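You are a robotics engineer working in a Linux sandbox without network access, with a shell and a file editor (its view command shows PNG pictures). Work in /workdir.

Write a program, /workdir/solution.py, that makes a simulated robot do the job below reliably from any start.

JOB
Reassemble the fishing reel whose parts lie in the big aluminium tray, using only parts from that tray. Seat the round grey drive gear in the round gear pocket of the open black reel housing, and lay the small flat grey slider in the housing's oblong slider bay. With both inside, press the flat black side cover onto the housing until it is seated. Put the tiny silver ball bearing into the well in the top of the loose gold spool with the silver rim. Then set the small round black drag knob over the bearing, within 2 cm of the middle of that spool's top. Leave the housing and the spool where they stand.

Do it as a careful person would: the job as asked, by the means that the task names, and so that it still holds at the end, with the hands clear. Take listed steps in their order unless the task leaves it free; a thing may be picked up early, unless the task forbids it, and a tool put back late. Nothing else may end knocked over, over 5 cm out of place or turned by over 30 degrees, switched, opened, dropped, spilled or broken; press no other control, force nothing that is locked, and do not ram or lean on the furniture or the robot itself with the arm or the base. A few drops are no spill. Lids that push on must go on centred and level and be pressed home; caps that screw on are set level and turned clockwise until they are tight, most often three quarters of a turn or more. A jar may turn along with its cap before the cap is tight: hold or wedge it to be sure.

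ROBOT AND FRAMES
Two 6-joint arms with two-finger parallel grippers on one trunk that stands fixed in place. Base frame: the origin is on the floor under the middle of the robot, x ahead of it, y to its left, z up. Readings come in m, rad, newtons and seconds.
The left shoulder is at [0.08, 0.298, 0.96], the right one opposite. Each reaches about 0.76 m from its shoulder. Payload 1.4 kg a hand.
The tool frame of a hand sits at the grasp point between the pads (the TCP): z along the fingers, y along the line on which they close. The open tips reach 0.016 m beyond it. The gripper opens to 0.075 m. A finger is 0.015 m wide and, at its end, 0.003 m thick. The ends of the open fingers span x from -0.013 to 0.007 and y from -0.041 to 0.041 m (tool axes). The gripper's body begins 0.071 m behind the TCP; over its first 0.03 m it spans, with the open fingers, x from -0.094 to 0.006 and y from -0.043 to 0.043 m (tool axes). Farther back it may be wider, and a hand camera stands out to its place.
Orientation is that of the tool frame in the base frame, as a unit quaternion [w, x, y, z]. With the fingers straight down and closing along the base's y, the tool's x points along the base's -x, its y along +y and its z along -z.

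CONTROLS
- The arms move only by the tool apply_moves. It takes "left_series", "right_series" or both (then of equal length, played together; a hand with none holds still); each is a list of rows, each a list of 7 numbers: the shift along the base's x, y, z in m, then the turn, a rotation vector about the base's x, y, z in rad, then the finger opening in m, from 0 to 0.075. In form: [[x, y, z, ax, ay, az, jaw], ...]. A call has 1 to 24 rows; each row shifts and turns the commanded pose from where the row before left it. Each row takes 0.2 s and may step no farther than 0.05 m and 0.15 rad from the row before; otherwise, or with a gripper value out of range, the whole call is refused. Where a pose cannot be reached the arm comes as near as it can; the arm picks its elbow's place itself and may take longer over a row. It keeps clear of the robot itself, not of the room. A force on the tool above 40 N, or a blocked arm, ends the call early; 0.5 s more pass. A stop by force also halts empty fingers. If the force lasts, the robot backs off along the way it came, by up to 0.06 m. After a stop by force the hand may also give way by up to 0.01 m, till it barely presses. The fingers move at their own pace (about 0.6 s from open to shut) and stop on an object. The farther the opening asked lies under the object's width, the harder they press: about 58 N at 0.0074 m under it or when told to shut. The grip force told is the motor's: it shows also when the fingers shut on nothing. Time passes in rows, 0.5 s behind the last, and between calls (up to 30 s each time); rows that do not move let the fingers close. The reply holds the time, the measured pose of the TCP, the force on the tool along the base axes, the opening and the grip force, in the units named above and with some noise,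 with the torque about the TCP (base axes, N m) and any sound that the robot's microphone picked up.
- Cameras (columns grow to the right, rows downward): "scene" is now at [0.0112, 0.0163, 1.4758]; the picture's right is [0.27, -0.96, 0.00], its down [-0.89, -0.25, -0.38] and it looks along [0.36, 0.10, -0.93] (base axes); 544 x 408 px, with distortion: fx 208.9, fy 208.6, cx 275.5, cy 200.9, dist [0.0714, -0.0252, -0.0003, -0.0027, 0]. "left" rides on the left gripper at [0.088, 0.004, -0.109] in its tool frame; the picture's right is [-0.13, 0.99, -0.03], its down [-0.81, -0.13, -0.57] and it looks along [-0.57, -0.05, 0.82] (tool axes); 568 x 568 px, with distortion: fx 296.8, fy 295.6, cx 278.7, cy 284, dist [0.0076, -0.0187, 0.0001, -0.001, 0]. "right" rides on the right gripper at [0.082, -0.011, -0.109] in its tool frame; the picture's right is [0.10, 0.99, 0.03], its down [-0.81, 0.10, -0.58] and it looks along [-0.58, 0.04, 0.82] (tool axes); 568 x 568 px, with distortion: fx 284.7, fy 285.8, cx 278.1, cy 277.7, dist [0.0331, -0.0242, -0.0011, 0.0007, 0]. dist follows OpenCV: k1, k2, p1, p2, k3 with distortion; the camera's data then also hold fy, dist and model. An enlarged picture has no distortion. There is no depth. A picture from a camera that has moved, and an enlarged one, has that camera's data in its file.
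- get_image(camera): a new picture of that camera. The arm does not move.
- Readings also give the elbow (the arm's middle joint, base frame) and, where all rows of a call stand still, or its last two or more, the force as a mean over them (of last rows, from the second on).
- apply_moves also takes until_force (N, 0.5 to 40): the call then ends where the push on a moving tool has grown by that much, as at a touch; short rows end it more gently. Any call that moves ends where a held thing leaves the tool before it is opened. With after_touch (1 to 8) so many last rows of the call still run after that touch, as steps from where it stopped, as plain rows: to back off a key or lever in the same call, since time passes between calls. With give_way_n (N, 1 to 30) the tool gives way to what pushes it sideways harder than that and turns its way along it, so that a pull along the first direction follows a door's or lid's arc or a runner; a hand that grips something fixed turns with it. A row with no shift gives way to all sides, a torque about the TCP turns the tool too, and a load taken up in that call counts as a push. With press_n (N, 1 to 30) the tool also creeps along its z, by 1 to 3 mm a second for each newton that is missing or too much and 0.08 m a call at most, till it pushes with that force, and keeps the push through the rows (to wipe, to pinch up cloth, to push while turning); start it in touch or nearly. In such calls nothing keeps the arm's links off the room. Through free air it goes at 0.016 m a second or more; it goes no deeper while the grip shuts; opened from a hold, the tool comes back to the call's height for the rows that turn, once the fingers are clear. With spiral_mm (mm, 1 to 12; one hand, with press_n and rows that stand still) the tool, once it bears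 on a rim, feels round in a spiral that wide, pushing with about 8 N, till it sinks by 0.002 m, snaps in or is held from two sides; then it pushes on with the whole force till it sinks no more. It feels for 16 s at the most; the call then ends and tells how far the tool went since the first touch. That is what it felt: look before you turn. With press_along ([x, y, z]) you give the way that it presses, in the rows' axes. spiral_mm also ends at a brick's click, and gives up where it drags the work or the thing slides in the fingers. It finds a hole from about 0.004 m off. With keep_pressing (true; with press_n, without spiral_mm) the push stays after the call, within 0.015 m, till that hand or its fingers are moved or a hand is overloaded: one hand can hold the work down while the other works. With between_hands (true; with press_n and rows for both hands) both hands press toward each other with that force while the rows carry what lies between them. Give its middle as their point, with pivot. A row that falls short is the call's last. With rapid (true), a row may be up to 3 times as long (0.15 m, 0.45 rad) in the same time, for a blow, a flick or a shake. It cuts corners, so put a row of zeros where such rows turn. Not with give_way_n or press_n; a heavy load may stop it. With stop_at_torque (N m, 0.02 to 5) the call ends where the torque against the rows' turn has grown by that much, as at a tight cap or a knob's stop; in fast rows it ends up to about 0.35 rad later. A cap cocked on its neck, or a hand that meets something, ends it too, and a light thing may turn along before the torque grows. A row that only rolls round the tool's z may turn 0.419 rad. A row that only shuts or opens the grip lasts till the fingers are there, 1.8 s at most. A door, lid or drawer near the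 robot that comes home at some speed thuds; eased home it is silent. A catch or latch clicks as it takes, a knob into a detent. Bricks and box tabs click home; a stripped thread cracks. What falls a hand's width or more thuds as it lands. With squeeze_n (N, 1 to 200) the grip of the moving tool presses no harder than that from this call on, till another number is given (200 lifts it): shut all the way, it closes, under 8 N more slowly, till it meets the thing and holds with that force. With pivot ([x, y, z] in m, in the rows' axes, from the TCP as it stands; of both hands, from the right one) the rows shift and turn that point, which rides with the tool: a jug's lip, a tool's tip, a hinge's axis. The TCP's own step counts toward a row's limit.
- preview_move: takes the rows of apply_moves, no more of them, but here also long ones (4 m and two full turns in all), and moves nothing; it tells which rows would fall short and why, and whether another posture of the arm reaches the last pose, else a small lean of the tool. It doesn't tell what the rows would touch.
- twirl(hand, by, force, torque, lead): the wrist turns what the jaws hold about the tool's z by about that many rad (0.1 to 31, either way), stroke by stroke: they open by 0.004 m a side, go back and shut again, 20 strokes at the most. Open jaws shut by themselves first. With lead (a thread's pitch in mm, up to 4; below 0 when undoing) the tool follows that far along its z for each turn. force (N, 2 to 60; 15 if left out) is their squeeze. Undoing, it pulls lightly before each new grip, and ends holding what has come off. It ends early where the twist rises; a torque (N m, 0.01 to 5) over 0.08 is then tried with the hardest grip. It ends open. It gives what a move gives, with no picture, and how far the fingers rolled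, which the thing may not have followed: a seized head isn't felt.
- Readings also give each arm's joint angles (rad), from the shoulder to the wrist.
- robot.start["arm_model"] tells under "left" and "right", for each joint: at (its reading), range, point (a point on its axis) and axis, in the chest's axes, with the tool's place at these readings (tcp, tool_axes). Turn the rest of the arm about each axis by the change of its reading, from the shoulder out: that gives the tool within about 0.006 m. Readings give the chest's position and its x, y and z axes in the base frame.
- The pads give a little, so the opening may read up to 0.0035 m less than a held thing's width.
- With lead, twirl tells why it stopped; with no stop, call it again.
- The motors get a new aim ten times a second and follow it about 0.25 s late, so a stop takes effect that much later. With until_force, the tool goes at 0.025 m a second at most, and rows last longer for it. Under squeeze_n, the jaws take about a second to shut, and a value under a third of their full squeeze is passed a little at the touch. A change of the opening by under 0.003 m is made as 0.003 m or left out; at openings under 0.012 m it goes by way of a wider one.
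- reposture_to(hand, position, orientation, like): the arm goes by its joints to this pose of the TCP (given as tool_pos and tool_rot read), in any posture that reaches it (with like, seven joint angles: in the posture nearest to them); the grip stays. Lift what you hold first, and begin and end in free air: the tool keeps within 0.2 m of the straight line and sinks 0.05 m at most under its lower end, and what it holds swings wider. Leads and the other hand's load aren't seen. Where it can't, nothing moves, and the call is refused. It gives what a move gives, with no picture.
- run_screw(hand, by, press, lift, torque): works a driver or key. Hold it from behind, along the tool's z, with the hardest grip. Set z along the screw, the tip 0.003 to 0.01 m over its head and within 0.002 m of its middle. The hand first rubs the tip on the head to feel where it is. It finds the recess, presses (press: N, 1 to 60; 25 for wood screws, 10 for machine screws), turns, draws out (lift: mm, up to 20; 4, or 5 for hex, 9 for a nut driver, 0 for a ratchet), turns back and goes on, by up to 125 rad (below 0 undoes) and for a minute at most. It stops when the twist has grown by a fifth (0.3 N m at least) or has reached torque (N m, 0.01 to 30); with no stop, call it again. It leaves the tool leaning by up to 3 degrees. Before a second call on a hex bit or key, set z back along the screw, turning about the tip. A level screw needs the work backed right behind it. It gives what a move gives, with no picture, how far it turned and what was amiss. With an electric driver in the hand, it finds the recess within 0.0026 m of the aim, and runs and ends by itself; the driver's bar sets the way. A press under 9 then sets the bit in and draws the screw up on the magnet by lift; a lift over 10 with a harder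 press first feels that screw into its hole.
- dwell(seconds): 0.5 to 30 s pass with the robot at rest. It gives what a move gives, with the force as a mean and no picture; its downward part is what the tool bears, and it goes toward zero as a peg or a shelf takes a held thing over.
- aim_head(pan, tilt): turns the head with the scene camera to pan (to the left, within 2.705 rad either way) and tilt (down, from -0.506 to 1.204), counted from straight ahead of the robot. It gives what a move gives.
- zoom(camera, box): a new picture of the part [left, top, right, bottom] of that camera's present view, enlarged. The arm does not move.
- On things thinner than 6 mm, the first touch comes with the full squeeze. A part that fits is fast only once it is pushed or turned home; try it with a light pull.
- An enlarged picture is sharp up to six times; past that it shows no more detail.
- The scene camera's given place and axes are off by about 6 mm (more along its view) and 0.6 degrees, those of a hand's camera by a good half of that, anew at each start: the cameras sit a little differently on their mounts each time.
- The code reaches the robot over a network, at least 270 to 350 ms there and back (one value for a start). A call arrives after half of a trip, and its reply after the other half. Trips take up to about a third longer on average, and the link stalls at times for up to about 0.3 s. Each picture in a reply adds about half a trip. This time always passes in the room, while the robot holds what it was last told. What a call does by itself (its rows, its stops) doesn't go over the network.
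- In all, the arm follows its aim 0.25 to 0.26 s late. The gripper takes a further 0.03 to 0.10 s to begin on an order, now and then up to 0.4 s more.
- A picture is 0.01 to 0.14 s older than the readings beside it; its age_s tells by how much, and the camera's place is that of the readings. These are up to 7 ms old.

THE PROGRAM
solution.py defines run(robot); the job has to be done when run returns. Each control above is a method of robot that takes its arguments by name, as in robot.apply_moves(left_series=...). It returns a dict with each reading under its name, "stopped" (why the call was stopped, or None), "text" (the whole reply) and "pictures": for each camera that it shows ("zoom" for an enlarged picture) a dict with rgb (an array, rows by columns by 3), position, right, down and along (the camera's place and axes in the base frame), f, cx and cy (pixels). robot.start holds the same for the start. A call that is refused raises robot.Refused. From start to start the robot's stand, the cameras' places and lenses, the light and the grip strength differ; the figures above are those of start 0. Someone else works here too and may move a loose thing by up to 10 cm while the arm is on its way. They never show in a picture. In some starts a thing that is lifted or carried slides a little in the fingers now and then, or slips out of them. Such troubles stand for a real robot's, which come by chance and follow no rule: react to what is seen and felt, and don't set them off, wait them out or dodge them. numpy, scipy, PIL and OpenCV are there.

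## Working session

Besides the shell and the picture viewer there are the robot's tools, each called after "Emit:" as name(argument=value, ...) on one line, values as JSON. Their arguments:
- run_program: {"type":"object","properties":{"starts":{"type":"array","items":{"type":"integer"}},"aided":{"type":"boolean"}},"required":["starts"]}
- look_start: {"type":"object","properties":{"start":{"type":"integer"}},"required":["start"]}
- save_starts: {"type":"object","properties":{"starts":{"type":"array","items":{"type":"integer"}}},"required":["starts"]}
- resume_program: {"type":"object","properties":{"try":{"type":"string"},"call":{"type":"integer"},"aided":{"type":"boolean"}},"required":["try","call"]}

Start 0 reads:
clock: 0.0
left_tool_pos: [0.2819, 0.2781, 1.0274]
left_tool_rot: [0.002, 0.0, 1.0, 0.004]
left_wrist_force: [0.4, 0.2, 0.8]
left_wrist_torque: [-0.01, -0.01, -0.01]
left_finger_gap: 0.075
left_grasp_force: 0.0
left_joint angles: [0.087, -0.009, 0.0, 1.646, 1.503, 1.58, 0.087]
left_elbow: [0.0769, 0.298, 1.224]
right_tool_pos: [0.2992, -0.4015, 0.9865]
right_tool_rot: [-0.003, 0.001, 1.0, -0.005]
right_wrist_force: [-0.4, -0.1, -0.6]
right_wrist_torque: [-0.02, 0.0, -0.03]
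right_finger_gap: 0.075
right_grasp_force: 0.1
right_joint angles: [-0.339, 0.112, 0.0, 1.682, 1.349, 1.581, -0.337]
right_elbow: [0.106, -0.3161, 1.2219]
chest position: [0.0001, 0.0001, 0.9601]
chest axes: [[1.0, 0.0, 0.0], [0.0, 1.0, 0.0], [0.0, 0.0, 1.0]]
head pan, tilt: [0.276, 1.182]
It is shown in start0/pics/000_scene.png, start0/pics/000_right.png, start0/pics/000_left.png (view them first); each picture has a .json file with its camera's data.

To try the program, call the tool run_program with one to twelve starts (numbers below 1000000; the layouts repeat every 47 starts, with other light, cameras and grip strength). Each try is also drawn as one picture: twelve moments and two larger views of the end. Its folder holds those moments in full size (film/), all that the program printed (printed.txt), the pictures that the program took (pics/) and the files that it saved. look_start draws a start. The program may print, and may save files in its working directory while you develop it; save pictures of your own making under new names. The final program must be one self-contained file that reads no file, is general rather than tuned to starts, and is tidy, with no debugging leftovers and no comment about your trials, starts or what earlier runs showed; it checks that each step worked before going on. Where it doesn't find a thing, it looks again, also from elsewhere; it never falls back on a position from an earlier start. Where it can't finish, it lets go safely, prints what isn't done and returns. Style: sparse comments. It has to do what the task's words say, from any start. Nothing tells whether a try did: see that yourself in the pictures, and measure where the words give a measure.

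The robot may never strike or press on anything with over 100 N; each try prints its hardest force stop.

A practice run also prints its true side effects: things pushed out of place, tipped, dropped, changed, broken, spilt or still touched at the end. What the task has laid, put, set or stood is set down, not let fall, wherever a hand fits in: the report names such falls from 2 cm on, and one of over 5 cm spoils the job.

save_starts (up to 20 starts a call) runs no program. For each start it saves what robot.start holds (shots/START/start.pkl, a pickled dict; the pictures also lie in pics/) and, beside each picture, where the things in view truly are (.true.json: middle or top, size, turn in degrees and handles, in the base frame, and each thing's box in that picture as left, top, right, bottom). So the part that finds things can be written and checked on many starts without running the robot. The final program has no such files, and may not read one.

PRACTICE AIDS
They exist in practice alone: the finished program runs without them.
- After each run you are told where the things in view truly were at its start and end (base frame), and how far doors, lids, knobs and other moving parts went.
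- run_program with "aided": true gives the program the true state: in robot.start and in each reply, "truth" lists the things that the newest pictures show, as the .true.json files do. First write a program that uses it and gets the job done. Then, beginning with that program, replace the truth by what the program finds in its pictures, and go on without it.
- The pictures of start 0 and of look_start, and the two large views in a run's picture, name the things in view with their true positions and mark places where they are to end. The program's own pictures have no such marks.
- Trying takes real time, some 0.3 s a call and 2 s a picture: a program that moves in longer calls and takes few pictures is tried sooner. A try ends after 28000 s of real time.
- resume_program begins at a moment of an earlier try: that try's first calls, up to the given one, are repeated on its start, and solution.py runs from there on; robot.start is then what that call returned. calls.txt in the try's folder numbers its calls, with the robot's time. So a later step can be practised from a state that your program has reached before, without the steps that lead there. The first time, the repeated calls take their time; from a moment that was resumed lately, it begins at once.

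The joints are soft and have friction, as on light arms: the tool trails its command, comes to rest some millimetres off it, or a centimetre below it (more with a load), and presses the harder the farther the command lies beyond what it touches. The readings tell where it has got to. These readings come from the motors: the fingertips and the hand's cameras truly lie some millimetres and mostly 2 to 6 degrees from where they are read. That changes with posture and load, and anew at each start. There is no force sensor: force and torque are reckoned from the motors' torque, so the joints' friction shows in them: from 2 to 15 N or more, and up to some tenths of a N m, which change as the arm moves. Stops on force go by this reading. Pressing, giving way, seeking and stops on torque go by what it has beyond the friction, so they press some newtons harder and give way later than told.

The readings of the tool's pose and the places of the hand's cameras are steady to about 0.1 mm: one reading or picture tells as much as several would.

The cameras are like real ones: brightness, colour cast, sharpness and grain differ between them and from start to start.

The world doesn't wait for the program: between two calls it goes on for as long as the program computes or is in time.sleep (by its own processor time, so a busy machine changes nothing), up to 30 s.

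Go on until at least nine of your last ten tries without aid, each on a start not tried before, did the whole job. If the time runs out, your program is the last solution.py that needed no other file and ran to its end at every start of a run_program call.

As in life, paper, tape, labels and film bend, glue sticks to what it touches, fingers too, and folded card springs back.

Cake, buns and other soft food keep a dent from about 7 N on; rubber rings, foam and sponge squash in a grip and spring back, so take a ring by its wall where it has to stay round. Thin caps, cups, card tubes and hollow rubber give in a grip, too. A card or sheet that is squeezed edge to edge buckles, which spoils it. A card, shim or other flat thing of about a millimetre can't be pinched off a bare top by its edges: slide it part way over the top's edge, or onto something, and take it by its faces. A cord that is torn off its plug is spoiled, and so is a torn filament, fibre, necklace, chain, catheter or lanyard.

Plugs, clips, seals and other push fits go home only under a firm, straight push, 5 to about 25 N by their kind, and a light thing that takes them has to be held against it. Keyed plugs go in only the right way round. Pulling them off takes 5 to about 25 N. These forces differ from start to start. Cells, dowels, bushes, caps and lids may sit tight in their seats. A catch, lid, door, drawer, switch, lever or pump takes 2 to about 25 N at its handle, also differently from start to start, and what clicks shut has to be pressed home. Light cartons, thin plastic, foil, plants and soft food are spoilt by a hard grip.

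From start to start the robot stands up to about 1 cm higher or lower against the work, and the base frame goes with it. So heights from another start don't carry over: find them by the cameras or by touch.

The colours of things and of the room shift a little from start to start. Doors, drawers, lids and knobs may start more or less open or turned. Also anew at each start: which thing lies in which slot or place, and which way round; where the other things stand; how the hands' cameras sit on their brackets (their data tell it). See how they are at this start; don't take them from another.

```bash
cd /workdir; ls -laR . | head -50; cat start0/pics/*.json; nproc; free -g; python3 -c "import cv2, scipy, numpy; print(cv2.__version__, scipy.__version__, numpy.__version__)"; pip list 2>/dev/null
```

```text
.:
total 16
drwxr-xr-x  4 agent agent 4096 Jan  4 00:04 .
drwxr-xr-x 22 root  root  4096 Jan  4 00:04 ..
drwxr-xr-x  2 agent agent 4096 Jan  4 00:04 pics
drwxr-xr-x  3 agent agent 4096 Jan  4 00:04 start0

./pics:
total 8
drwxr-xr-x 2 agent agent 4096 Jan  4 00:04 .
drwxr-xr-x 4 agent agent 4096 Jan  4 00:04 ..

./start0:
total 12
drwxr-xr-x 3 agent agent 4096 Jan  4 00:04 .
drwxr-xr-x 4 agent agent 4096 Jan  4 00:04 ..
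drwxr-xr-x 2 agent agent 4096 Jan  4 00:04 pics

./start0/pics:
total 1228
drwxr-xr-x 2 agent agent   4096 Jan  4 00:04 .
drwxr-xr-x 3 agent agent   4096 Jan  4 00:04 ..
-rw-r--r-- 1 agent agent    275 Jan  1  1970 000_left.json
-rw-r--r-- 1 agent agent 439025 Jan  1  1970 000_left.png
-rw-r--r-- 1 agent agent    279 Jan  1  1970 000_right.json
-rw-r--r-- 1 agent agent 426442 Jan  1  1970 000_right.png
-rw-r--r-- 1 agent agent    278 Jan  1  1970 000_scene.json
-rw-r--r-- 1 agent agent 363015 Jan  1  1970 000_scene.png
{"position": [0.1939, 0.2813, 1.1369], "right": [0.1286, 0.9908, 0.0423], "down": [0.8069, -0.1294, 0.5763], "along": [0.5765, -0.04, -0.8162], "f": 296.8, "cx": 278.7, "cy": 284.0, "fy": 295.6, "dist": [0.0076, -0.0187, 0.0001, -0.001, 0], "model": "radial", "age_s": 0.032}{"position": [0.2172, -0.4121, 1.0949], "right": [-0.1043, 0.9938, -0.0379], "down": [0.8127, 0.1071, 0.5729], "along": [0.5734, 0.0289, -0.8187], "f": 284.7, "cx": 278.1, "cy": 277.7, "fy": 285.8, "dist": [0.0331, -0.0242, -0.0011, 0.0007, 0], "model": "radial", "age_s": 0.043}{"position": [0.0112, 0.0163, 1.4758], "right": [0.2728, -0.9621, 0.0], "down": [-0.8902, -0.2524, -0.3793], "along": [0.3649, 0.1035, -0.9253], "f": 208.9, "cx": 275.5, "cy": 200.9, "fy": 208.6, "dist": [0.0714, -0.0252, -0.0003, -0.0027, 0], "model": "radial", "age_s": 0.044}2
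               total        used        free      shared  buff/cache   available
Mem:               3           0           3           0           0           3
Swap:              0           0           0
4.12.0 1.16.1 2.3.5
```

View /workdir/start0/pics/000_scene.png

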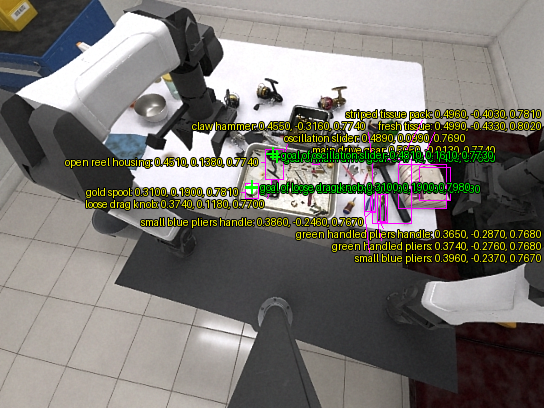

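View /workdir/start0/pics/000_right.png

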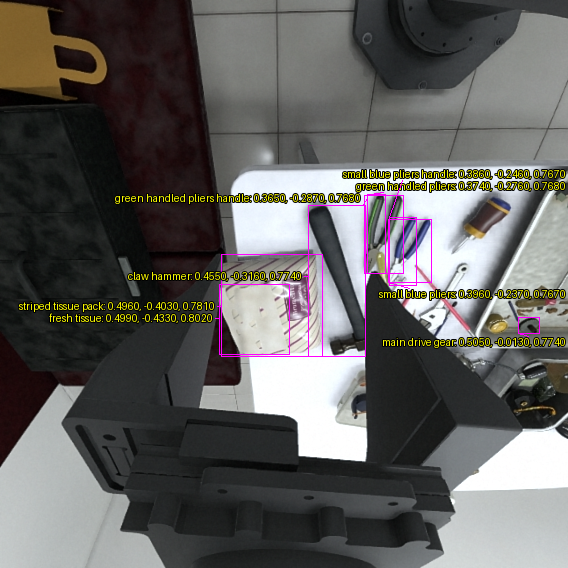

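View /workdir/start0/pics/000_left.png

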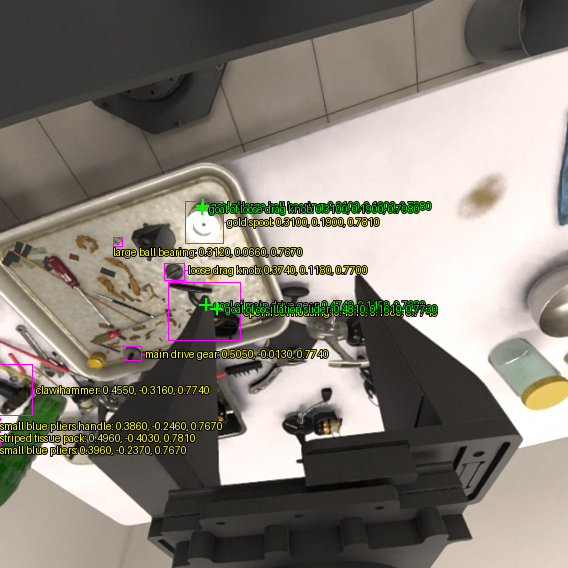

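Emit:
save_starts(starts=[0,1,2,3,4,5,6,7,8,9,10,11,12,13,14,15,16,17,18,19])

```text
shots/0: start.pkl, pics/000_scene.true.json, pics/000_right.true.json, pics/000_left.true.json
shots/1: start.pkl, pics/000_scene.true.json, pics/000_right.true.json, pics/000_left.true.json
shots/2: start.pkl, pics/000_scene.true.json, pics/000_right.true.json, pics/000_left.true.json
shots/3: start.pkl, pics/000_scene.true.json, pics/000_right.true.json, pics/000_left.true.json
shots/4: start.pkl, pics/000_scene.true.json, pics/000_right.true.json, pics/000_left.true.json
shots/5: start.pkl, pics/000_scene.true.json, pics/000_right.true.json, pics/000_left.true.json
shots/6: start.pkl, pics/000_scene.true.json, pics/000_right.true.json, pics/000_left.true.json
shots/7: start.pkl, pics/000_scene.true.json, pics/000_right.true.json, pics/000_left.true.json
shots/8: start.pkl, pics/000_scene.true.json, pics/000_right.true.json, pics/000_left.true.json
shots/9: start.pkl, pics/000_scene.true.json, pics/000_right.true.json, pics/000_left.true.json
shots/10: start.pkl, pics/000_scene.true.json, pics/000_right.true.json, pics/000_left.true.json
shots/11: start.pkl, pics/000_scene.true.json, pics/000_right.true.json, pics/000_left.true.json
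shots/12: start.pkl, pics/000_scene.true.json, pics/000_right.true.json, pics/000_left.true.json
shots/13: start.pkl, pics/000_scene.true.json, pics/000_right.true.json, pics/000_left.true.json
shots/14: start.pkl, pics/000_scene.true.json, pics/000_right.true.json, pics/000_left.true.json
shots/15: start.pkl, pics/000_scene.true.json, pics/000_right.true.json, pics/000_left.true.json
shots/16: start.pkl, pics/000_scene.true.json, pics/000_right.true.json, pics/000_left.true.json
shots/17: start.pkl, pics/000_scene.true.json, pics/000_right.true.json, pics/000_left.true.json
shots/18: start.pkl, pics/000_scene.true.json, pics/000_right.true.json, pics/000_left.true.json
shots/19: start.pkl, pics/000_scene.true.json, pics/000_right.true.json, pics/000_left.true.json
```

```bash
cd /workdir; ls shots/0 shots/0/pics; cat shots/0/pics/000_scene.true.json; echo; cat shots/0/pics/000_left.true.json; python3 -c "
import pickle
d=pickle.load(open('shots/0/start.pkl','rb'))
for k,v in d.items():
    if k=='pictures':
        for c,p in v.items(): print(c,{a:(b if a!='rgb' else b.shape) for a,b in p.items()})
    else: print(k,repr(v))
"
```

```text
shots/0:
pics
start.pkl

shots/0/pics:
000_left.json
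000_left.png
000_left.true.json
000_right.json
000_right.png
000_right.true.json
000_scene.json
000_scene.png
000_scene.true.json
{"time_s": 0.0, "things": [{"name": "main drive gear", "centre": [0.505, -0.013, 0.774], "size": [0.027, 0.027, 0.017], "yaw": 64.0, "tilt": 0, "foot_top_z": [0.765, 0.782], "box": [312, 158, 319, 164]}, {"name": "gear pocket", "top": [0.474, 0.145, 0.768], "size": [0.028, 0.028], "yaw": -111.0}, {"name": "oscillation slider", "centre": [0.489, 0.099, 0.769], "size": [0.022, 0.027, 0.008], "yaw": -97.0, "tilt": 0, "foot_top_z": [0.765, 0.773], "box": [284, 155, 290, 161]}, {"name": "slider bay", "top": [0.481, 0.161, 0.773], "size": [0.027, 0.031], "yaw": -111.0}, {"name": "open reel housing", "centre": [0.451, 0.138, 0.774], "size": [0.107, 0.093, 0.017], "yaw": -111.0, "tilt": 0, "foot_top_z": [0.765, 0.783], "box": [265, 149, 283, 179]}, {"name": "large ball bearing", "centre": [0.312, 0.066, 0.767], "size": [0.011, 0.011, 0.004], "yaw": -108.0, "tilt": 0, "foot_top_z": [0.765, 0.769]}, {"name": "gold spool well", "top": [0.31, 0.19, 0.788], "size": [0.024, 0.024], "yaw": -85.0}, {"name": "loose drag knob", "centre": [0.374, 0.118, 0.77], "size": [0.025, 0.025, 0.01], "yaw": -159.0, "tilt": 0, "foot_top_z": [0.765, 0.775], "box": [271, 179, 278, 186]}, {"name": "gold spool", "centre": [0.31, 0.19, 0.781], "size": [0.043, 0.043, 0.032], "yaw": -85.0, "tilt": 0, "foot_top_z": [0.765, 0.797], "box": [245, 183, 258, 198]}, {"name": "green handled pliers handle", "centre": [0.365, -0.287, 0.768], "moves": "turns", "axis": [0.02, 0.0, 1.0], "pivot": [0.396, -0.28, 0.768], "now": 0.0, "shut_open": [0.0, 32.0], "box": [380, 194, 387, 222]}, {"name": "green handled pliers", "centre": [0.374, -0.276, 0.768], "size": [0.107, 0.023, 0.01], "yaw": 180.0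, "tilt": 1, "foot_top_z": [0.762, 0.774], "box": [377, 194, 385, 221]}, {"name": "fresh tissue", "centre": [0.499, -0.433, 0.802], "corners": [[0.57, -0.454, 0.793], [0.548, -0.378, 0.803], [0.428, -0.412, 0.805], [0.45, -0.487, 0.79]], "top_z": 0.806, "own_corners": [[0.548, -0.378, 0.803], [0.428, -0.412, 0.805], [0.45, -0.487, 0.79], [0.57, -0.454, 0.793]], "lies_open": 1.0, "box": [419, 167, 450, 200]}, {"name": "small blue pliers handle", "centre": [0.386, -0.246, 0.767], "moves": "turns", "axis": [0.02, 0.0, 1.0], "pivot": [0.415, -0.243, 0.767], "now": -0.0, "shut_open": [0.0, 32.0], "box": [370, 189, 375, 212]}, {"name": "striped tissue pack", "centre": [0.496, -0.403, 0.781], "corners": [[0.587, -0.449, 0.781], [0.562, -0.327, 0.768], [0.406, -0.358, 0.768], [0.429, -0.48, 0.767]], "top_z": 0.804, "box": [398, 164, 446, 208]}, {"name": "small blue pliers", "centre": [0.396, -0.237, 0.767], "size": [0.099, 0.02, 0.008], "yaw": 173.0, "tilt": 1, "foot_top_z": [0.762, 0.772], "box": [364, 189, 375, 211]}, {"name": "claw hammer", "centre": [0.455, -0.316, 0.774], "size": [0.248, 0.088, 0.022], "yaw": -153.0, "tilt": 0, "foot_top_z": [0.762, 0.786], "box": [372, 159, 411, 223]}]}
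{"time_s": 0.0, "things": [{"name": "main drive gear", "centre": [0.505, -0.013, 0.774], "size": [0.027, 0.027, 0.017], "yaw": 64.0, "tilt": 0, "foot_top_z": [0.765, 0.782], "box": [123, 346, 141, 360]}, {"name": "gear pocket", "top": [0.474, 0.145, 0.768], "size": [0.028, 0.028], "yaw": -111.0}, {"name": "oscillation slider", "centre": [0.489, 0.099, 0.769], "size": [0.022, 0.027, 0.008], "yaw": -97.0, "tilt": 0, "foot_top_z": [0.765, 0.773]}, {"name": "slider bay", "top": [0.481, 0.161, 0.773], "size": [0.027, 0.031], "yaw": -111.0}, {"name": "open reel housing", "centre": [0.451, 0.138, 0.774], "size": [0.107, 0.093, 0.017], "yaw": -111.0, "tilt": 0, "foot_top_z": [0.765, 0.783], "box": [168, 282, 240, 340]}, {"name": "large ball bearing", "centre": [0.312, 0.066, 0.767], "size": [0.011, 0.011, 0.004], "yaw": -108.0, "tilt": 0, "foot_top_z": [0.765, 0.769], "box": [113, 237, 122, 246]}, {"name": "gold spool well", "top": [0.31, 0.19, 0.788], "size": [0.024, 0.024], "yaw": -85.0}, {"name": "loose drag knob", "centre": [0.374, 0.118, 0.77], "size": [0.025, 0.025, 0.01], "yaw": -159.0, "tilt": 0, "foot_top_z": [0.765, 0.775], "box": [164, 263, 184, 280]}, {"name": "gold spool", "centre": [0.31, 0.19, 0.781], "size": [0.043, 0.043, 0.032], "yaw": -85.0, "tilt": 0, "foot_top_z": [0.765, 0.797], "box": [185, 201, 223, 243]}, {"name": "green handled pliers handle", "centre": [0.365, -0.287, 0.768], "moves": "turns", "axis": [0.02, 0.0, 1.0], "pivot": [0.396, -0.28, 0.768], "now": 0.0, "shut_open": [0.0, 32.0]}, {"name": "green handled pliers", "centre": [0.374, -0.276, 0.768], "size": [0.107, 0.023, 0.01], "yaw": 180.0, "tilt": 1, "foot_top_z": [0.762, 0.774]}, {"name": "fresh tissue", "centre": [0.499, -0.433, 0.802], "corners": [[0.57, -0.454, 0.793], [0.548, -0.378, 0.803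], [0.428, -0.412, 0.805], [0.45, -0.487, 0.79]], "top_z": 0.806, "own_corners": [[0.548, -0.378, 0.803], [0.428, -0.412, 0.805], [0.45, -0.487, 0.79], [0.57, -0.454, 0.793]], "lies_open": 1.0}, {"name": "small blue pliers handle", "centre": [0.386, -0.246, 0.767], "moves": "turns", "axis": [0.02, 0.0, 1.0], "pivot": [0.415, -0.243, 0.767], "now": -0.0, "shut_open": [0.0, 32.0], "box": [-34, 331, -13, 354]}, {"name": "striped tissue pack", "centre": [0.496, -0.403, 0.781], "corners": [[0.587, -0.449, 0.781], [0.562, -0.327, 0.768], [0.406, -0.358, 0.768], [0.429, -0.48, 0.767]], "top_z": 0.804, "box": [-33, 383, -4, 421]}, {"name": "small blue pliers", "centre": [0.396, -0.237, 0.767], "size": [0.099, 0.02, 0.008], "yaw": 173.0, "tilt": 1, "foot_top_z": [0.762, 0.772], "box": [-34, 319, -16, 354]}, {"name": "claw hammer", "centre": [0.455, -0.316, 0.774], "size": [0.248, 0.088, 0.022], "yaw": -153.0, "tilt": 0, "foot_top_z": [0.762, 0.786], "box": [-34, 364, 32, 415]}]}stopped None
text 'clock: 0.0\nleft_tool_pos: [0.2819, 0.2781, 1.0274]\nleft_tool_rot: [0.002, 0.0, 1.0, 0.004]\nleft_wrist_force: [0.4, 0.2, 0.8]\nleft_wrist_torque: [-0.01, -0.01, -0.01]\nleft_finger_gap: 0.075\nleft_grasp_force: 0.0\nleft_joint angles: [0.087, -0.009, 0.0, 1.646, 1.503, 1.58, 0.087]\nleft_elbow: [0.0769, 0.298, 1.224]\nright_tool_pos: [0.2992, -0.4015, 0.9865]\nright_tool_rot: [-0.003, 0.001, 1.0, -0.005]\nright_wrist_force: [-0.4, -0.1, -0.6]\nright_wrist_torque: [-0.02, 0.0, -0.03]\nright_finger_gap: 0.075\nright_grasp_force: 0.1\nright_joint angles: [-0.339, 0.112, 0.0, 1.682, 1.349, 1.581, -0.337]\nright_elbow: [0.106, -0.3161, 1.2219]\nchest position: [0.0001, 0.0001, 0.9601]\nchest axes: [[1.0, 0.0, 0.0], [0.0, 1.0, 0.0], [0.0, 0.0, 1.0]]\nhead pan, tilt: [0.276, 1.182]'
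clock 0.0
left_tool_pos [0.2819, 0.2781, 1.0274]
left_tool_rot [0.002, 0.0, 1.0, 0.004]
left_wrist_force [0.4, 0.2, 0.8]
left_wrist_torque [-0.01, -0.01, -0.01]
left_finger_gap 0.075
left_grasp_force 0.0
left_joint angles [0.087, -0.009, 0.0, 1.646, 1.503, 1.58, 0.087]
left_elbow [0.0769, 0.298, 1.224]
right_tool_pos [0.2992, -0.4015, 0.9865]
right_tool_rot [-0.003, 0.001, 1.0, -0.005]
right_wrist_force [-0.4, -0.1, -0.6]
right_wrist_torque [-0.02, 0.0, -0.03]
right_finger_gap 0.075
right_grasp_force 0.1
right_joint angles [-0.339, 0.112, 0.0, 1.682, 1.349, 1.581, -0.337]
right_elbow [0.106, -0.3161, 1.2219]
chest position [0.0001, 0.0001, 0.9601]
chest axes [[1.0, 0.0, 0.0], [0.0, 1.0, 0.0], [0.0, 0.0, 1.0]]
head pan, tilt [0.276, 1.182]
scene {'position': array([0.0112, 0.0163, 1.4758]), 'right': array([ 0.2728, -0.9621,  0.    ]), 'down': array([-0.8902, -0.2524, -0.3793]), 'along': array([ 0.3649,  0.1035, -0.9253]), 'f': 208.9, 'cx': 275.5, 'cy': 200.9, 'fy': 208.6, 'dist': array([ 0.0714, -0.0252, -0.0003, -0.0027,  0.    ]), 'model': 'radial', 'age_s': 0.044, 'rgb': (408, 544, 3)}
right {'position': array([ 0.2172, -0.4121,  1.0949]), 'right': array([-0.1043,  0.9938, -0.0379]), 'down': array([0.8127, 0.1071, 0.5729]), 'along': array([ 0.5734,  0.0289, -0.8187]), 'f': 284.7, 'cx': 278.1, 'cy': 277.7, 'fy': 285.8, 'dist': array([ 0.0331, -0.0242, -0.0011,  0.0007,  0.    ]), 'model': 'radial', 'age_s': 0.043, 'rgb': (568, 568, 3)}
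left {'position': array([0.1939, 0.2813, 1.1369]), 'right': array([0.1286, 0.9908, 0.0423]), 'down': array([ 0.8069, -0.1294,  0.5763]), 'along': array([ 0.5765, -0.04  , -0.8162]), 'f': 296.8, 'cx': 278.7, 'cy': 284.0, 'fy': 295.6, 'dist': array([ 0.0076, -0.0187,  0.0001, -0.001 ,  0.    ]), 'model': 'radial', 'age_s': 0.032, 'rgb': (568, 568, 3)}
arm_model {'left': {'at': [0.08674, -0.00942, 0.0, 1.64567, 1.50238, 1.579, 0.08709], 'range': [[-2.58309, 3.01942], [-1.53589, 2.05949], [0.0, 0.0], [0.03491, 3.05433], [-1.53589, 1.53589], [0.03491, 3.10669], [-2.05949, 2.05949]], 'point': [[0.06, 0.3, -0.0409], [0.0799, 0.2982, 0.0], [0.0799, 0.2982, 0.0], [0.0774, 0.2985, 0.264], [0.3249, 0.277, 0.3079], [0.3645, 0.2735, 0.234], [0.3253, 0.2772, 0.1986]], 'axis': [[0.0, 0.0, -1.0], [0.0866, 0.9962, 0.0], [0.0, 0.0, 0.0], [0.0866, 0.9962, 0.0], [0.0866, 0.9962, 0.0], [0.9962, -0.0866, 0.0031], [-0.0038, -0.0079, 1.0]], 'slides': [False, False, False, False, False, False, False], 'tcp': [0.2818, 0.2782, 0.0674], 'tool_axes': [[-1.0, -0.0005, -0.0038], [-0.0005, 1.0, 0.0079], [0.0038, 0.0079, -1.0]]}, 'right': {'at': [-0.33842, 0.111, 0.0, 1.68285, 1.34984, 1.58179, -0.33615], 'range': [[-2.58309, 3.01942], [-1.53589, 2.05949], [0.0, 0.0], [0.03491, 3.05433], [-1.53589, 1.53589], [0.03491, 3.10669], [-2.05949, 2.05949]], 'point': [[0.06, -0.3, -0.0409], [0.0789, -0.3066, 0.0], [0.0789, -0.3066, 0.0], [0.1064, -0.3163, 0.2624], [0.3443, -0.4001, 0.2667], [0.3814, -0.4132, 0.1926], [0.344, -0.4004, 0.1574]], 'axis': [[0.0, 0.0, 1.0], [0.3321, 0.9433, 0.0], [0.0, 0.0, 0.0], [0.3321, 0.9433, 0.0], [0.3321, 0.9433, 0.0], [-0.9433, 0.3321, 0.0022], [-0.0057, -0.0096, -0.9999]], 'slides': [False, False, False, False, False, False, False], 'tcp': [0.2992, -0.4016, 0.0266], 'tool_axes':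 [[-1.0, 0.0023, 0.0057], [0.0022, 1.0, -0.0097], [-0.0057, -0.0096, -0.9999]]}}
```

```bash
cd /workdir; cat > tools_truth.py <<'E'
import json,glob,sys,pickle
def truth(s):
    T={}
    for c in ('scene','left','right'):
        for t in json.load(open(f'shots/{s}/pics/000_{c}.true.json'))['things']:
            T.setdefault(t['name'],t)
    return T
if __name__=='__main__':
    names=set()
    for s in range(int(sys.argv[1]),int(sys.argv[2])):
        T=truth(s); names|=set(T)
        d=pickle.load(open(f'shots/{s}/start.pkl','rb'))
        print('---',s,d['left_tool_pos'],d['right_tool_pos'],d['head pan, tilt'])
        for n,t in T.items():
            if any(k in n for k in('plier','tissue','hammer')): continue
            print('   ',n,t.get('centre',t.get('top')),t.get('size'),t.get('yaw'),t.get('tilt'),t.get('foot_top_z'))
    print(names)
E
python3 tools_truth.py 0 8
```

```text
--- 0 [0.2819, 0.2781, 1.0274] [0.2992, -0.4015, 0.9865] [0.276, 1.182]
    main drive gear [0.505, -0.013, 0.774] [0.027, 0.027, 0.017] 64.0 0 [0.765, 0.782]
    gear pocket [0.474, 0.145, 0.768] [0.028, 0.028] -111.0 None None
    oscillation slider [0.489, 0.099, 0.769] [0.022, 0.027, 0.008] -97.0 0 [0.765, 0.773]
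    slider bay [0.481, 0.161, 0.773] [0.027, 0.031] -111.0 None None
    open reel housing [0.451, 0.138, 0.774] [0.107, 0.093, 0.017] -111.0 0 [0.765, 0.783]
    large ball bearing [0.312, 0.066, 0.767] [0.011, 0.011, 0.004] -108.0 0 [0.765, 0.769]
    gold spool well [0.31, 0.19, 0.788] [0.024, 0.024] -85.0 None None
    loose drag knob [0.374, 0.118, 0.77] [0.025, 0.025, 0.01] -159.0 0 [0.765, 0.775]
    gold spool [0.31, 0.19, 0.781] [0.043, 0.043, 0.032] -85.0 0 [0.765, 0.797]
--- 1 [0.2966, 0.1519, 1.0233] [0.2784, -0.4446, 0.9611] [0.4, 1.185]
    main drive gear [0.585, -0.085, 0.762] [0.027, 0.027, 0.017] -57.0 0 [0.754, 0.771]
    gear pocket [0.56, 0.073, 0.756] [0.028, 0.028] -114.0 None None
    oscillation slider [0.574, 0.027, 0.758] [0.022, 0.027, 0.008] -100.0 0 [0.754, 0.762]
    slider bay [0.569, 0.089, 0.761] [0.027, 0.031] -114.0 None None
    open reel housing [0.538, 0.068, 0.762] [0.107, 0.093, 0.017] -114.0 0 [0.754, 0.771]
    large ball bearing [0.394, -0.003, 0.756] [0.011, 0.011, 0.004] -84.0 0 [0.754, 0.758]
    gold spool well [0.399, 0.126, 0.777] [0.024, 0.024] -88.0 None None
    loose drag knob [0.458, 0.055, 0.759] [0.025, 0.025, 0.01] 129.0 0 [0.754, 0.764]
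    gold spool [0.399, 0.126, 0.77] [0.043, 0.043, 0.032] -88.0 0 [0.754, 0.786]
    reel side cover [0.408, 0.05, 0.758] [0.057, 0.051, 0.009] -88.0 0 [0.754, 0.763]
    stubby screwdriver [0.428, -0.249, 0.763] [0.077, 0.024, 0.024] -174.0 2 [0.75, 0.776]
--- 2 [0.3243, 0.2245, 1.0003] [0.3537, -0.4888, 0.9436] [0.133, 1.168]
    main drive gear [0.509, -0.072, 0.763] [0.027, 0.027, 0.017] -59.0 0 [0.754, 0.771]
    gear pocket [0.483, 0.087, 0.757] [0.028, 0.028] -113.0 None None
    oscillation slider [0.503, 0.013, 0.759] [0.022, 0.027, 0.008] -96.0 0 [0.754, 0.763]
    slider bay [0.491, 0.103, 0.762] [0.027, 0.031] -113.0 None None
    open reel housing [0.46, 0.081, 0.763] [0.107, 0.093, 0.017] -113.0 0 [0.754, 0.772]
    large ball bearing [0.319, 0.012, 0.756] [0.011, 0.011, 0.004] -84.0 0 [0.754, 0.758]
    gold spool well [0.321, 0.137, 0.778] [0.024, 0.024] -87.0 None None
    loose drag knob [0.383, 0.063, 0.759] [0.025, 0.025, 0.01] 109.0 0 [0.754, 0.764]
    gold spool [0.321, 0.137, 0.771] [0.043, 0.043, 0.032] -87.0 0 [0.755, 0.787]
--- 3 [0.3862, 0.1987, 0.9469] [0.3768, -0.2154, 0.9445] [-0.316, 1.201]
    main drive gear [0.54, -0.148, 0.766] [0.027, 0.027, 0.017] -81.0 0 [0.758, 0.775]
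    gear pocket [0.527, 0.012, 0.76] [0.028, 0.028] -118.0 None None
    oscillation slider [0.538, -0.036, 0.762] [0.022, 0.027, 0.008] 118.0 0 [0.758, 0.766]
    slider bay [0.536, 0.027, 0.765] [0.027, 0.031] -118.0 None None
    open reel housing [0.504, 0.007, 0.766] [0.107, 0.093, 0.017] -118.0 0 [0.758, 0.775]
    large ball bearing [0.351, -0.049, 0.76] [0.011, 0.011, 0.004] -114.0 0 [0.758, 0.762]
    gold spool well [0.37, 0.075, 0.781] [0.024, 0.024] -92.0 None None
    loose drag knob [0.425, -0.003, 0.763] [0.025, 0.025, 0.01] -95.0 0 [0.758, 0.768]
    gold spool [0.37, 0.075, 0.774] [0.043, 0.043, 0.032] -92.0 0 [0.758, 0.79]
    stubby screwdriver [0.371, -0.287, 0.767] [0.077, 0.024, 0.024] 166.0 2 [0.754, 0.78]
    sandpaper strip [0.339, -0.196, 0.758] [0.012, 0.007, 0.0] -121.0 0 [0.758, 0.758]
--- 4 [0.3571, 0.1675, 0.9462] [0.2599, -0.4635, 1.016] [-0.03, 1.059]
    main drive gear [0.497, -0.148, 0.766] [0.027, 0.027, 0.017] -81.0 0 [0.757, 0.774]
    gear pocket [0.493, 0.013, 0.76] [0.028, 0.028] -122.0 None None
    oscillation slider [0.501, -0.035, 0.761] [0.022, 0.027, 0.008] -113.0 0 [0.757, 0.765]
    slider bay [0.504, 0.028, 0.765] [0.027, 0.031] -122.0 None None
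    open reel housing [0.47, 0.01, 0.766] [0.107, 0.093, 0.017] -122.0 0 [0.757, 0.775]
    large ball bearing [0.316, -0.042, 0.759] [0.011, 0.011, 0.004] -112.0 0 [0.757, 0.761]
    gold spool well [0.341, 0.086, 0.78] [0.024, 0.024] -96.0 None None
    loose drag knob [0.391, 0.004, 0.762] [0.025, 0.025, 0.01] 123.0 0 [0.757, 0.767]
    gold spool [0.341, 0.086, 0.773] [0.043, 0.043, 0.032] -96.0 0 [0.757, 0.789]
    yellow lined reel crank [0.509, 0.155, 0.768] None None None None
    reel side cover [0.339, 0.01, 0.762] [0.057, 0.051, 0.009] -96.0 0 [0.757, 0.766]
    medium flat screwdriver bit [0.505, 0.109, 0.761] [0.006, 0.007, 0.025] 133.0 90 [0.757, 0.764]
    large cross screwdriver bit [0.51, 0.084, 0.761] [0.006, 0.007, 0.025] 179.0 90 [0.757, 0.764]
    bit extension [0.524, 0.082, 0.762] [0.01, 0.01, 0.037] -93.0 86 [0.755, 0.768]
--- 5 [0.3084, 0.2448, 0.958] [0.2932, -0.4145, 0.9567] [0.408, 1.1]
    main drive gear [0.489, -0.043, 0.779] [0.027, 0.027, 0.017] 63.0 0 [0.77, 0.787]
    gear pocket [0.466, 0.116, 0.773] [0.028, 0.028] -115.0 None None
    oscillation slider [0.479, 0.07, 0.775] [0.022, 0.027, 0.008] -92.0 0 [0.77, 0.779]
    slider bay [0.474, 0.132, 0.778] [0.027, 0.031] -115.0 None None
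    open reel housing [0.443, 0.11, 0.779] [0.107, 0.093, 0.017] -115.0 0 [0.77, 0.788]
    large ball bearing [0.298, 0.042, 0.772] [0.011, 0.011, 0.004] 64.0 0 [0.77, 0.774]
    gold spool well [0.305, 0.169, 0.794] [0.024, 0.024] -88.0 None None
    loose drag knob [0.363, 0.091, 0.775] [0.025, 0.025, 0.01] -85.0 0 [0.77, 0.78]
    gold spool [0.305, 0.169, 0.787] [0.043, 0.043, 0.032] -89.0 0 [0.771, 0.803]
    yellow lined reel crank [0.464, 0.259, 0.782] None None None None
    reel side cover [0.313, 0.094, 0.775] [0.057, 0.051, 0.009] -89.0 0 [0.77, 0.779]
--- 6 [0.3106, 0.1193, 0.9575] [0.2679, -0.4606, 0.9954] [-0.239, 0.831]
    main drive gear [0.565, -0.131, 0.777] [0.027, 0.027, 0.017] -29.0 0 [0.769, 0.786]
    gear pocket [0.56, 0.029, 0.771] [0.028, 0.028] -121.0 None None
    oscillation slider [0.567, -0.018, 0.773] [0.022, 0.027, 0.008] -68.0 0 [0.769, 0.777]
    slider bay [0.57, 0.044, 0.776] [0.027, 0.031] -121.0 None None
    open reel housing [0.536, 0.026, 0.777] [0.107, 0.093, 0.017] -121.0 0 [0.769, 0.786]
    large ball bearing [0.389, -0.026, 0.771] [0.011, 0.011, 0.004] -71.0 0 [0.769, 0.773]
    gold spool well [0.406, 0.1, 0.792] [0.024, 0.024] -95.0 None None
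    loose drag knob [0.457, 0.019, 0.774] [0.025, 0.025, 0.01] 103.0 0 [0.769, 0.779]
    gold spool [0.406, 0.1, 0.785] [0.043, 0.043, 0.032] -95.0 0 [0.769, 0.801]
    reel side cover [0.405, 0.024, 0.773] [0.057, 0.051, 0.009] -95.0 0 [0.769, 0.778]
    aluminium work tray [0.466, -0.03, 0.779] [0.37, 0.277, 0.024] -95.0 0 [0.767, 0.791]
--- 7 [0.3935, 0.2589, 0.9431] [0.3549, -0.4869, 0.9448] [0.023, 0.942]
    main drive gear [0.512, -0.073, 0.763] [0.027, 0.027, 0.017] 108.0 0 [0.755, 0.772]
    gear pocket [0.482, 0.085, 0.757] [0.028, 0.028] -112.0 None None
    oscillation slider [0.497, 0.039, 0.759] [0.022, 0.027, 0.008] -52.0 0 [0.755, 0.763]
    slider bay [0.49, 0.101, 0.762] [0.027, 0.031] -112.0 None None
    open reel housing [0.459, 0.078, 0.763] [0.107, 0.093, 0.017] -112.0 0 [0.755, 0.772]
    large ball bearing [0.313, 0.004, 0.757] [0.011, 0.011, 0.004] 105.0 0 [0.755, 0.759]
    gold spool well [0.319, 0.131, 0.778] [0.024, 0.024] -86.0 None None
    loose drag knob [0.382, 0.059, 0.76] [0.025, 0.025, 0.01] -69.0 0 [0.755, 0.765]
    gold spool [0.319, 0.131, 0.771] [0.043, 0.043, 0.032] -86.0 0 [0.755, 0.787]
    yellow lined reel crank [0.474, 0.228, 0.766] None None None None
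    yellow lined reel [0.54, 0.262, 0.801] [0.083, 0.033, 0.098] 74.0 3 [0.751, 0.852]
    medium flat screwdriver bit [0.478, 0.182, 0.758] [0.006, 0.007, 0.025] 143.0 90 [0.755, 0.761]
    large cross screwdriver bit [0.486, 0.157, 0.758] [0.006, 0.007, 0.025] -172.0 90 [0.755, 0.761]
{'loose drag knob', 'open reel housing', 'yellow lined reel crank', 'main drive gear', 'small blue pliers', 'medium flat screwdriver bit', 'large cross screwdriver bit', 'yellow lined reel', 'folded used tissue', 'greasy tissue shred', 'sandpaper strip', 'bit extension', 'green handled pliers handle', 'gear pocket', 'gold spool well', 'stubby screwdriver', 'reel side cover', 'small blue pliers handle', 'fresh tissue', 'claw hammer', 'aluminium work tray', 'green handled pliers', 'slider bay', 'gold spool', 'oscillation slider', 'striped tissue pack', 'large ball bearing'}
```

Emit:
save_starts(starts=[20,21,22,23,24,25,26,27,28,29,30,31,32,33,34,35,36,37,38,39])

```text
shots/20: start.pkl, pics/000_scene.true.json, pics/000_right.true.json, pics/000_left.true.json
shots/21: start.pkl, pics/000_scene.true.json, pics/000_right.true.json, pics/000_left.true.json
shots/22: start.pkl, pics/000_scene.true.json, pics/000_right.true.json, pics/000_left.true.json
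shots/23: start.pkl, pics/000_scene.true.json, pics/000_right.true.json, pics/000_left.true.json
shots/24: start.pkl, pics/000_scene.true.json, pics/000_right.true.json, pics/000_left.true.json
shots/25: start.pkl, pics/000_scene.true.json, pics/000_right.true.json, pics/000_left.true.json
shots/26: start.pkl, pics/000_scene.true.json, pics/000_right.true.json, pics/000_left.true.json
shots/27: start.pkl, pics/000_scene.true.json, pics/000_right.true.json, pics/000_left.true.json
shots/28: start.pkl, pics/000_scene.true.json, pics/000_right.true.json, pics/000_left.true.json
shots/29: start.pkl, pics/000_scene.true.json, pics/000_right.true.json, pics/000_left.true.json
shots/30: start.pkl, pics/000_scene.true.json, pics/000_right.true.json, pics/000_left.true.json
shots/31: start.pkl, pics/000_scene.true.json, pics/000_right.true.json, pics/000_left.true.json
shots/32: start.pkl, pics/000_scene.true.json, pics/000_right.true.json, pics/000_left.true.json
shots/33: start.pkl, pics/000_scene.true.json, pics/000_right.true.json, pics/000_left.true.json
shots/34: start.pkl, pics/000_scene.true.json, pics/000_right.true.json, pics/000_left.true.json
shots/35: start.pkl, pics/000_scene.true.json, pics/000_right.true.json, pics/000_left.true.json
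shots/36: start.pkl, pics/000_scene.true.json, pics/000_right.true.json, pics/000_left.true.json
shots/37: start.pkl, pics/000_scene.true.json, pics/000_right.true.json, pics/000_left.true.json
shots/38: start.pkl, pics/000_scene.true.json, pics/000_right.true.json, pics/000_left.true.json
shots/39: start.pkl, pics/000_scene.true.json, pics/000_right.true.json, pics/000_left.true.json
```

```bash
cd /workdir; python3 -c "
from PIL import Image
import numpy as np
ims=[Image.open(f'shots/{s}/pics/000_left.png') for s in range(6)]
W=Image.new('RGB',(568*3,568*2))
for i,im in enumerate(ims): W.paste(im,((i%3)*568,(i//3)*568))
W.save('m_left.png')
ims=[Image.open(f'shots/{s}/pics/000_scene.png') for s in range(9)]
W=Image.new('RGB',(544*3,408*3))
for i,im in enumerate(ims): W.paste(im,((i%3)*544,(i//3)*408))
W.save('m_scene.png')
"
```

```text
(no output)
```

View /workdir/m_left.png

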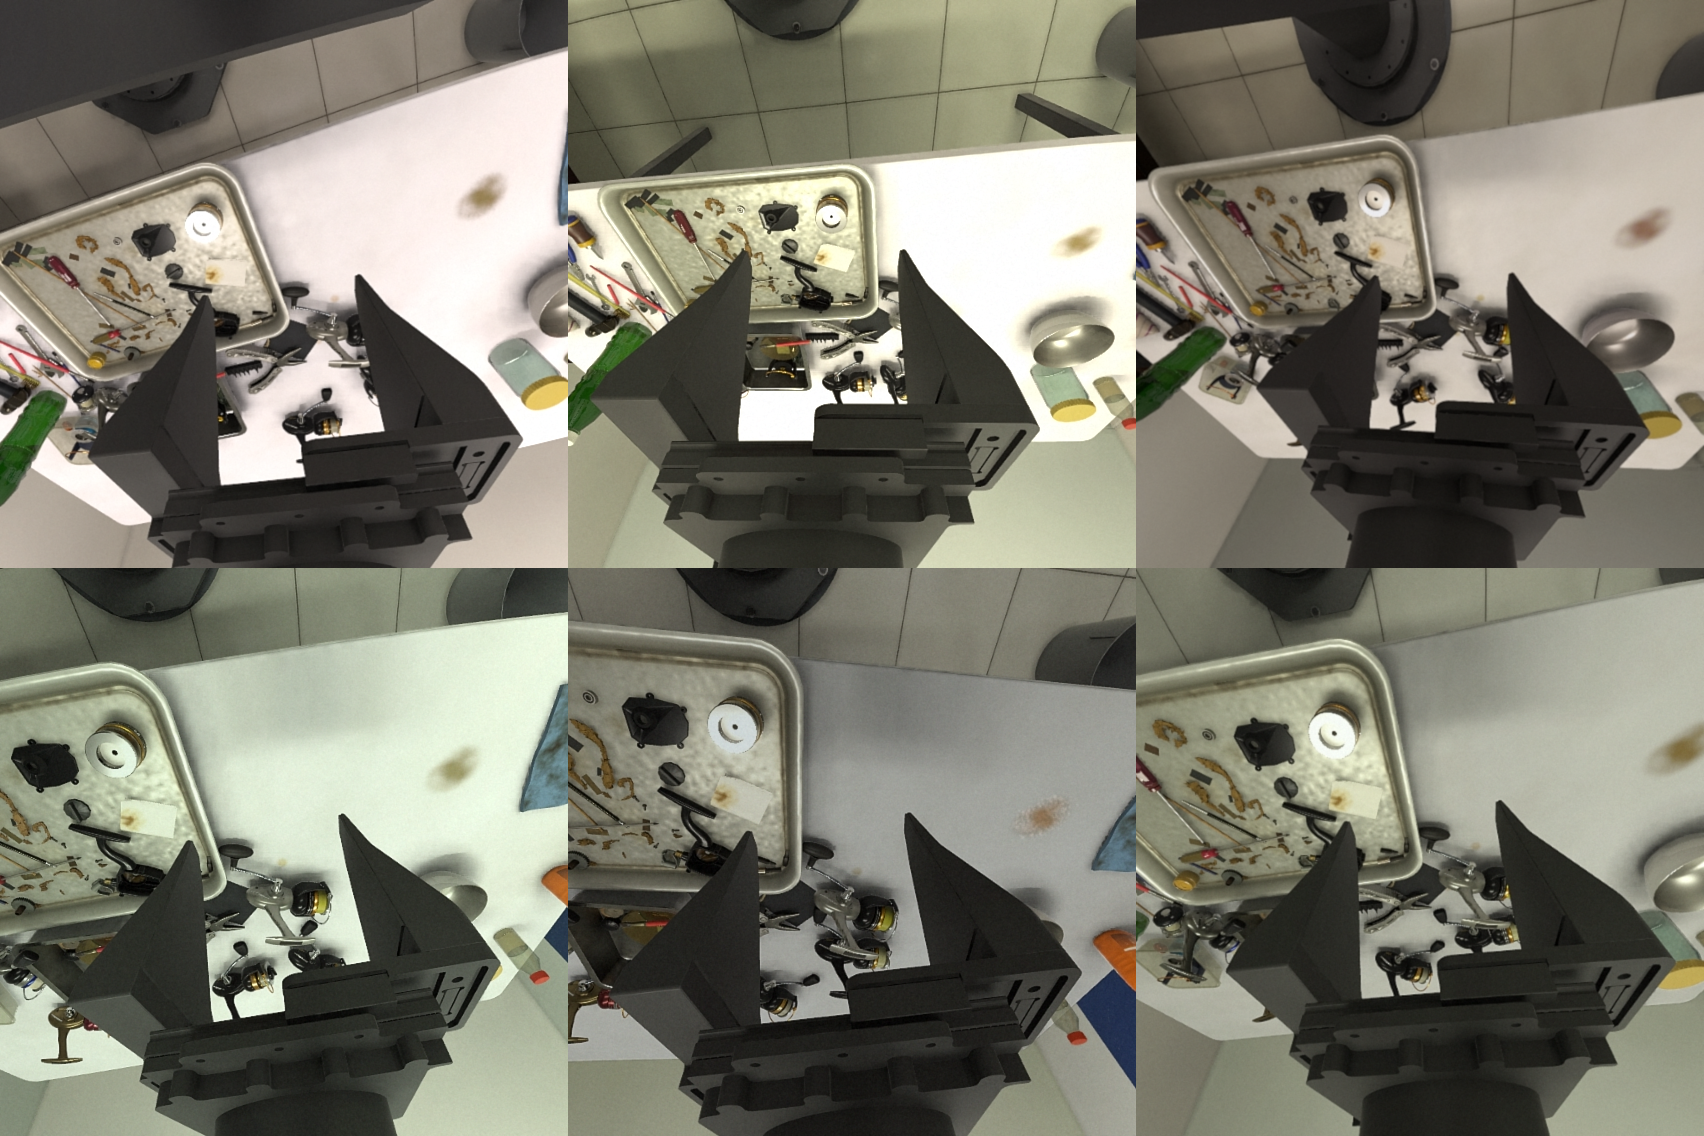

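View /workdir/m_scene.png

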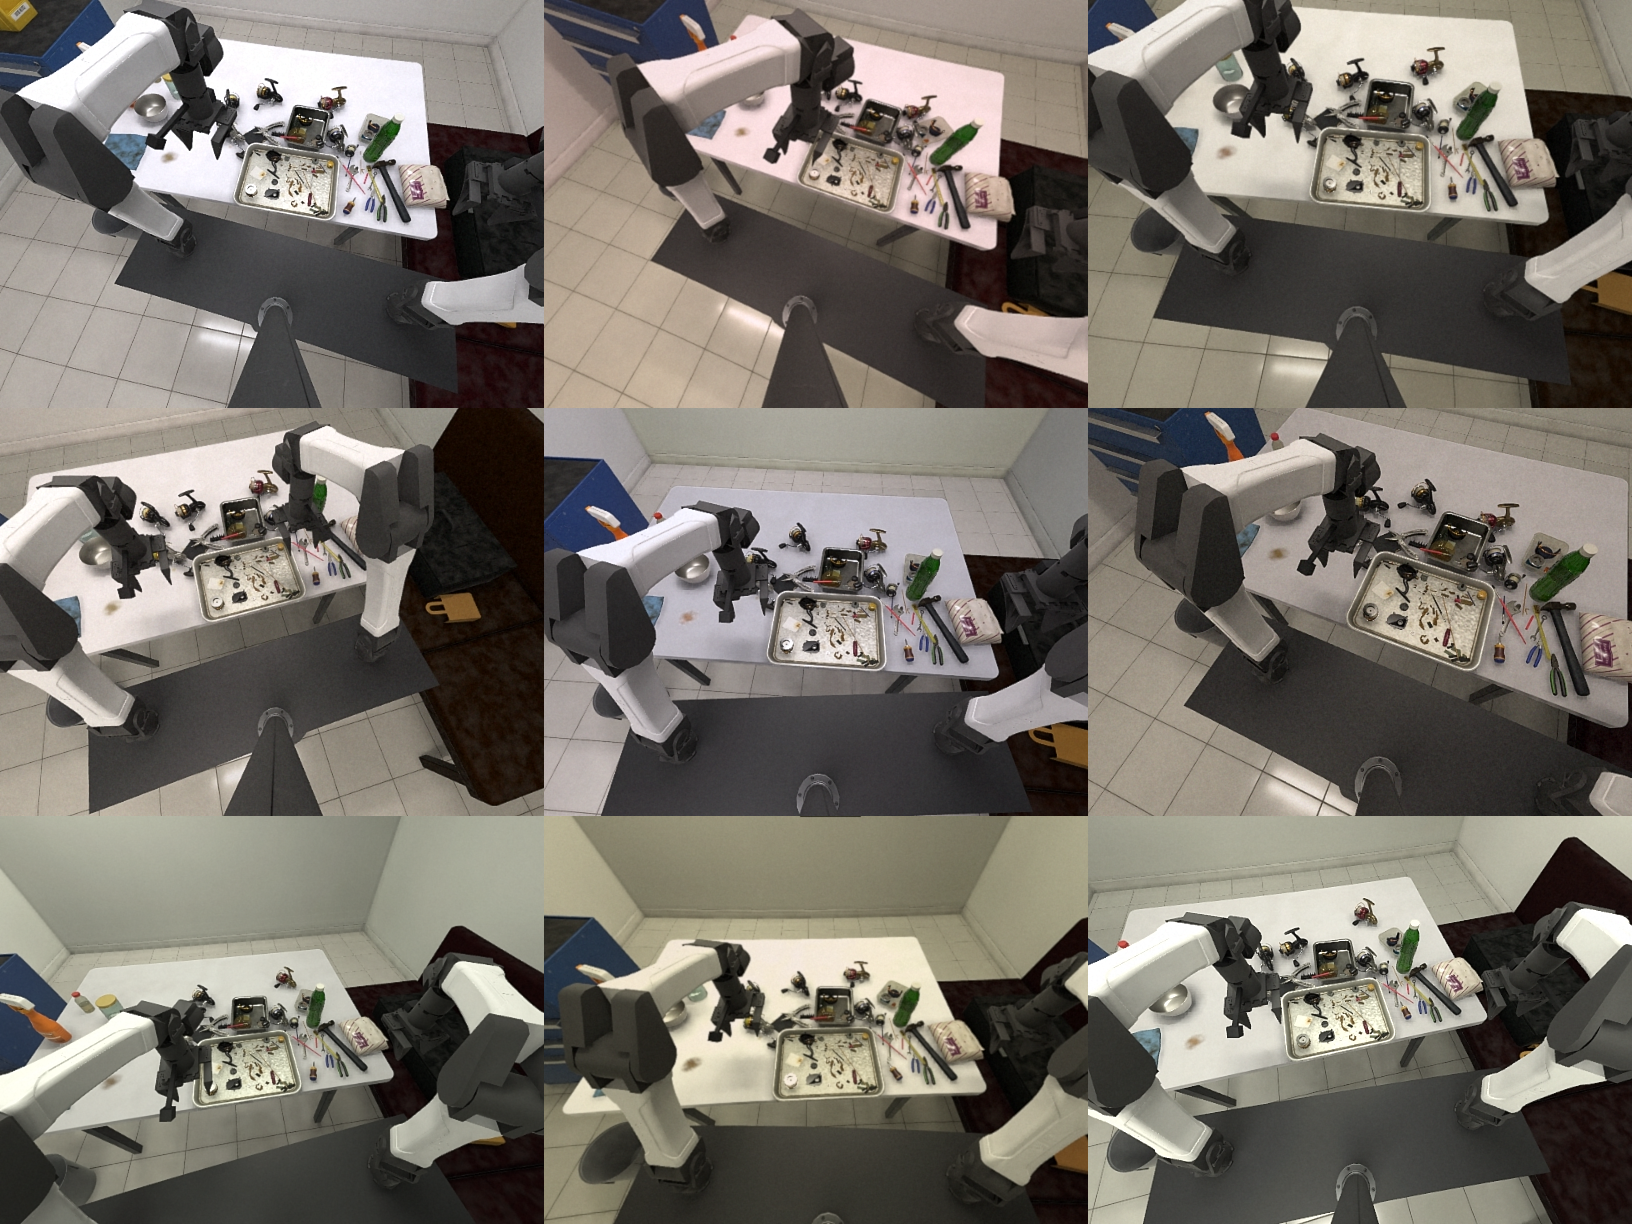

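Emit:
save_starts(starts=[40,41,42,43,44,45,46,47,48,49])

```text
shots/40: start.pkl, pics/000_scene.true.json, pics/000_right.true.json, pics/000_left.true.json
shots/41: start.pkl, pics/000_scene.true.json, pics/000_right.true.json, pics/000_left.true.json
shots/42: start.pkl, pics/000_scene.true.json, pics/000_right.true.json, pics/000_left.true.json
shots/43: start.pkl, pics/000_scene.true.json, pics/000_right.true.json, pics/000_left.true.json
shots/44: start.pkl, pics/000_scene.true.json, pics/000_right.true.json, pics/000_left.true.json
shots/45: start.pkl, pics/000_scene.true.json, pics/000_right.true.json, pics/000_left.true.json
shots/46: start.pkl, pics/000_scene.true.json, pics/000_right.true.json, pics/000_left.true.json
shots/47: start.pkl, pics/000_scene.true.json, pics/000_right.true.json, pics/000_left.true.json
shots/48: start.pkl, pics/000_scene.true.json, pics/000_right.true.json, pics/000_left.true.json
shots/49: start.pkl, pics/000_scene.true.json, pics/000_right.true.json, pics/000_left.true.json
```

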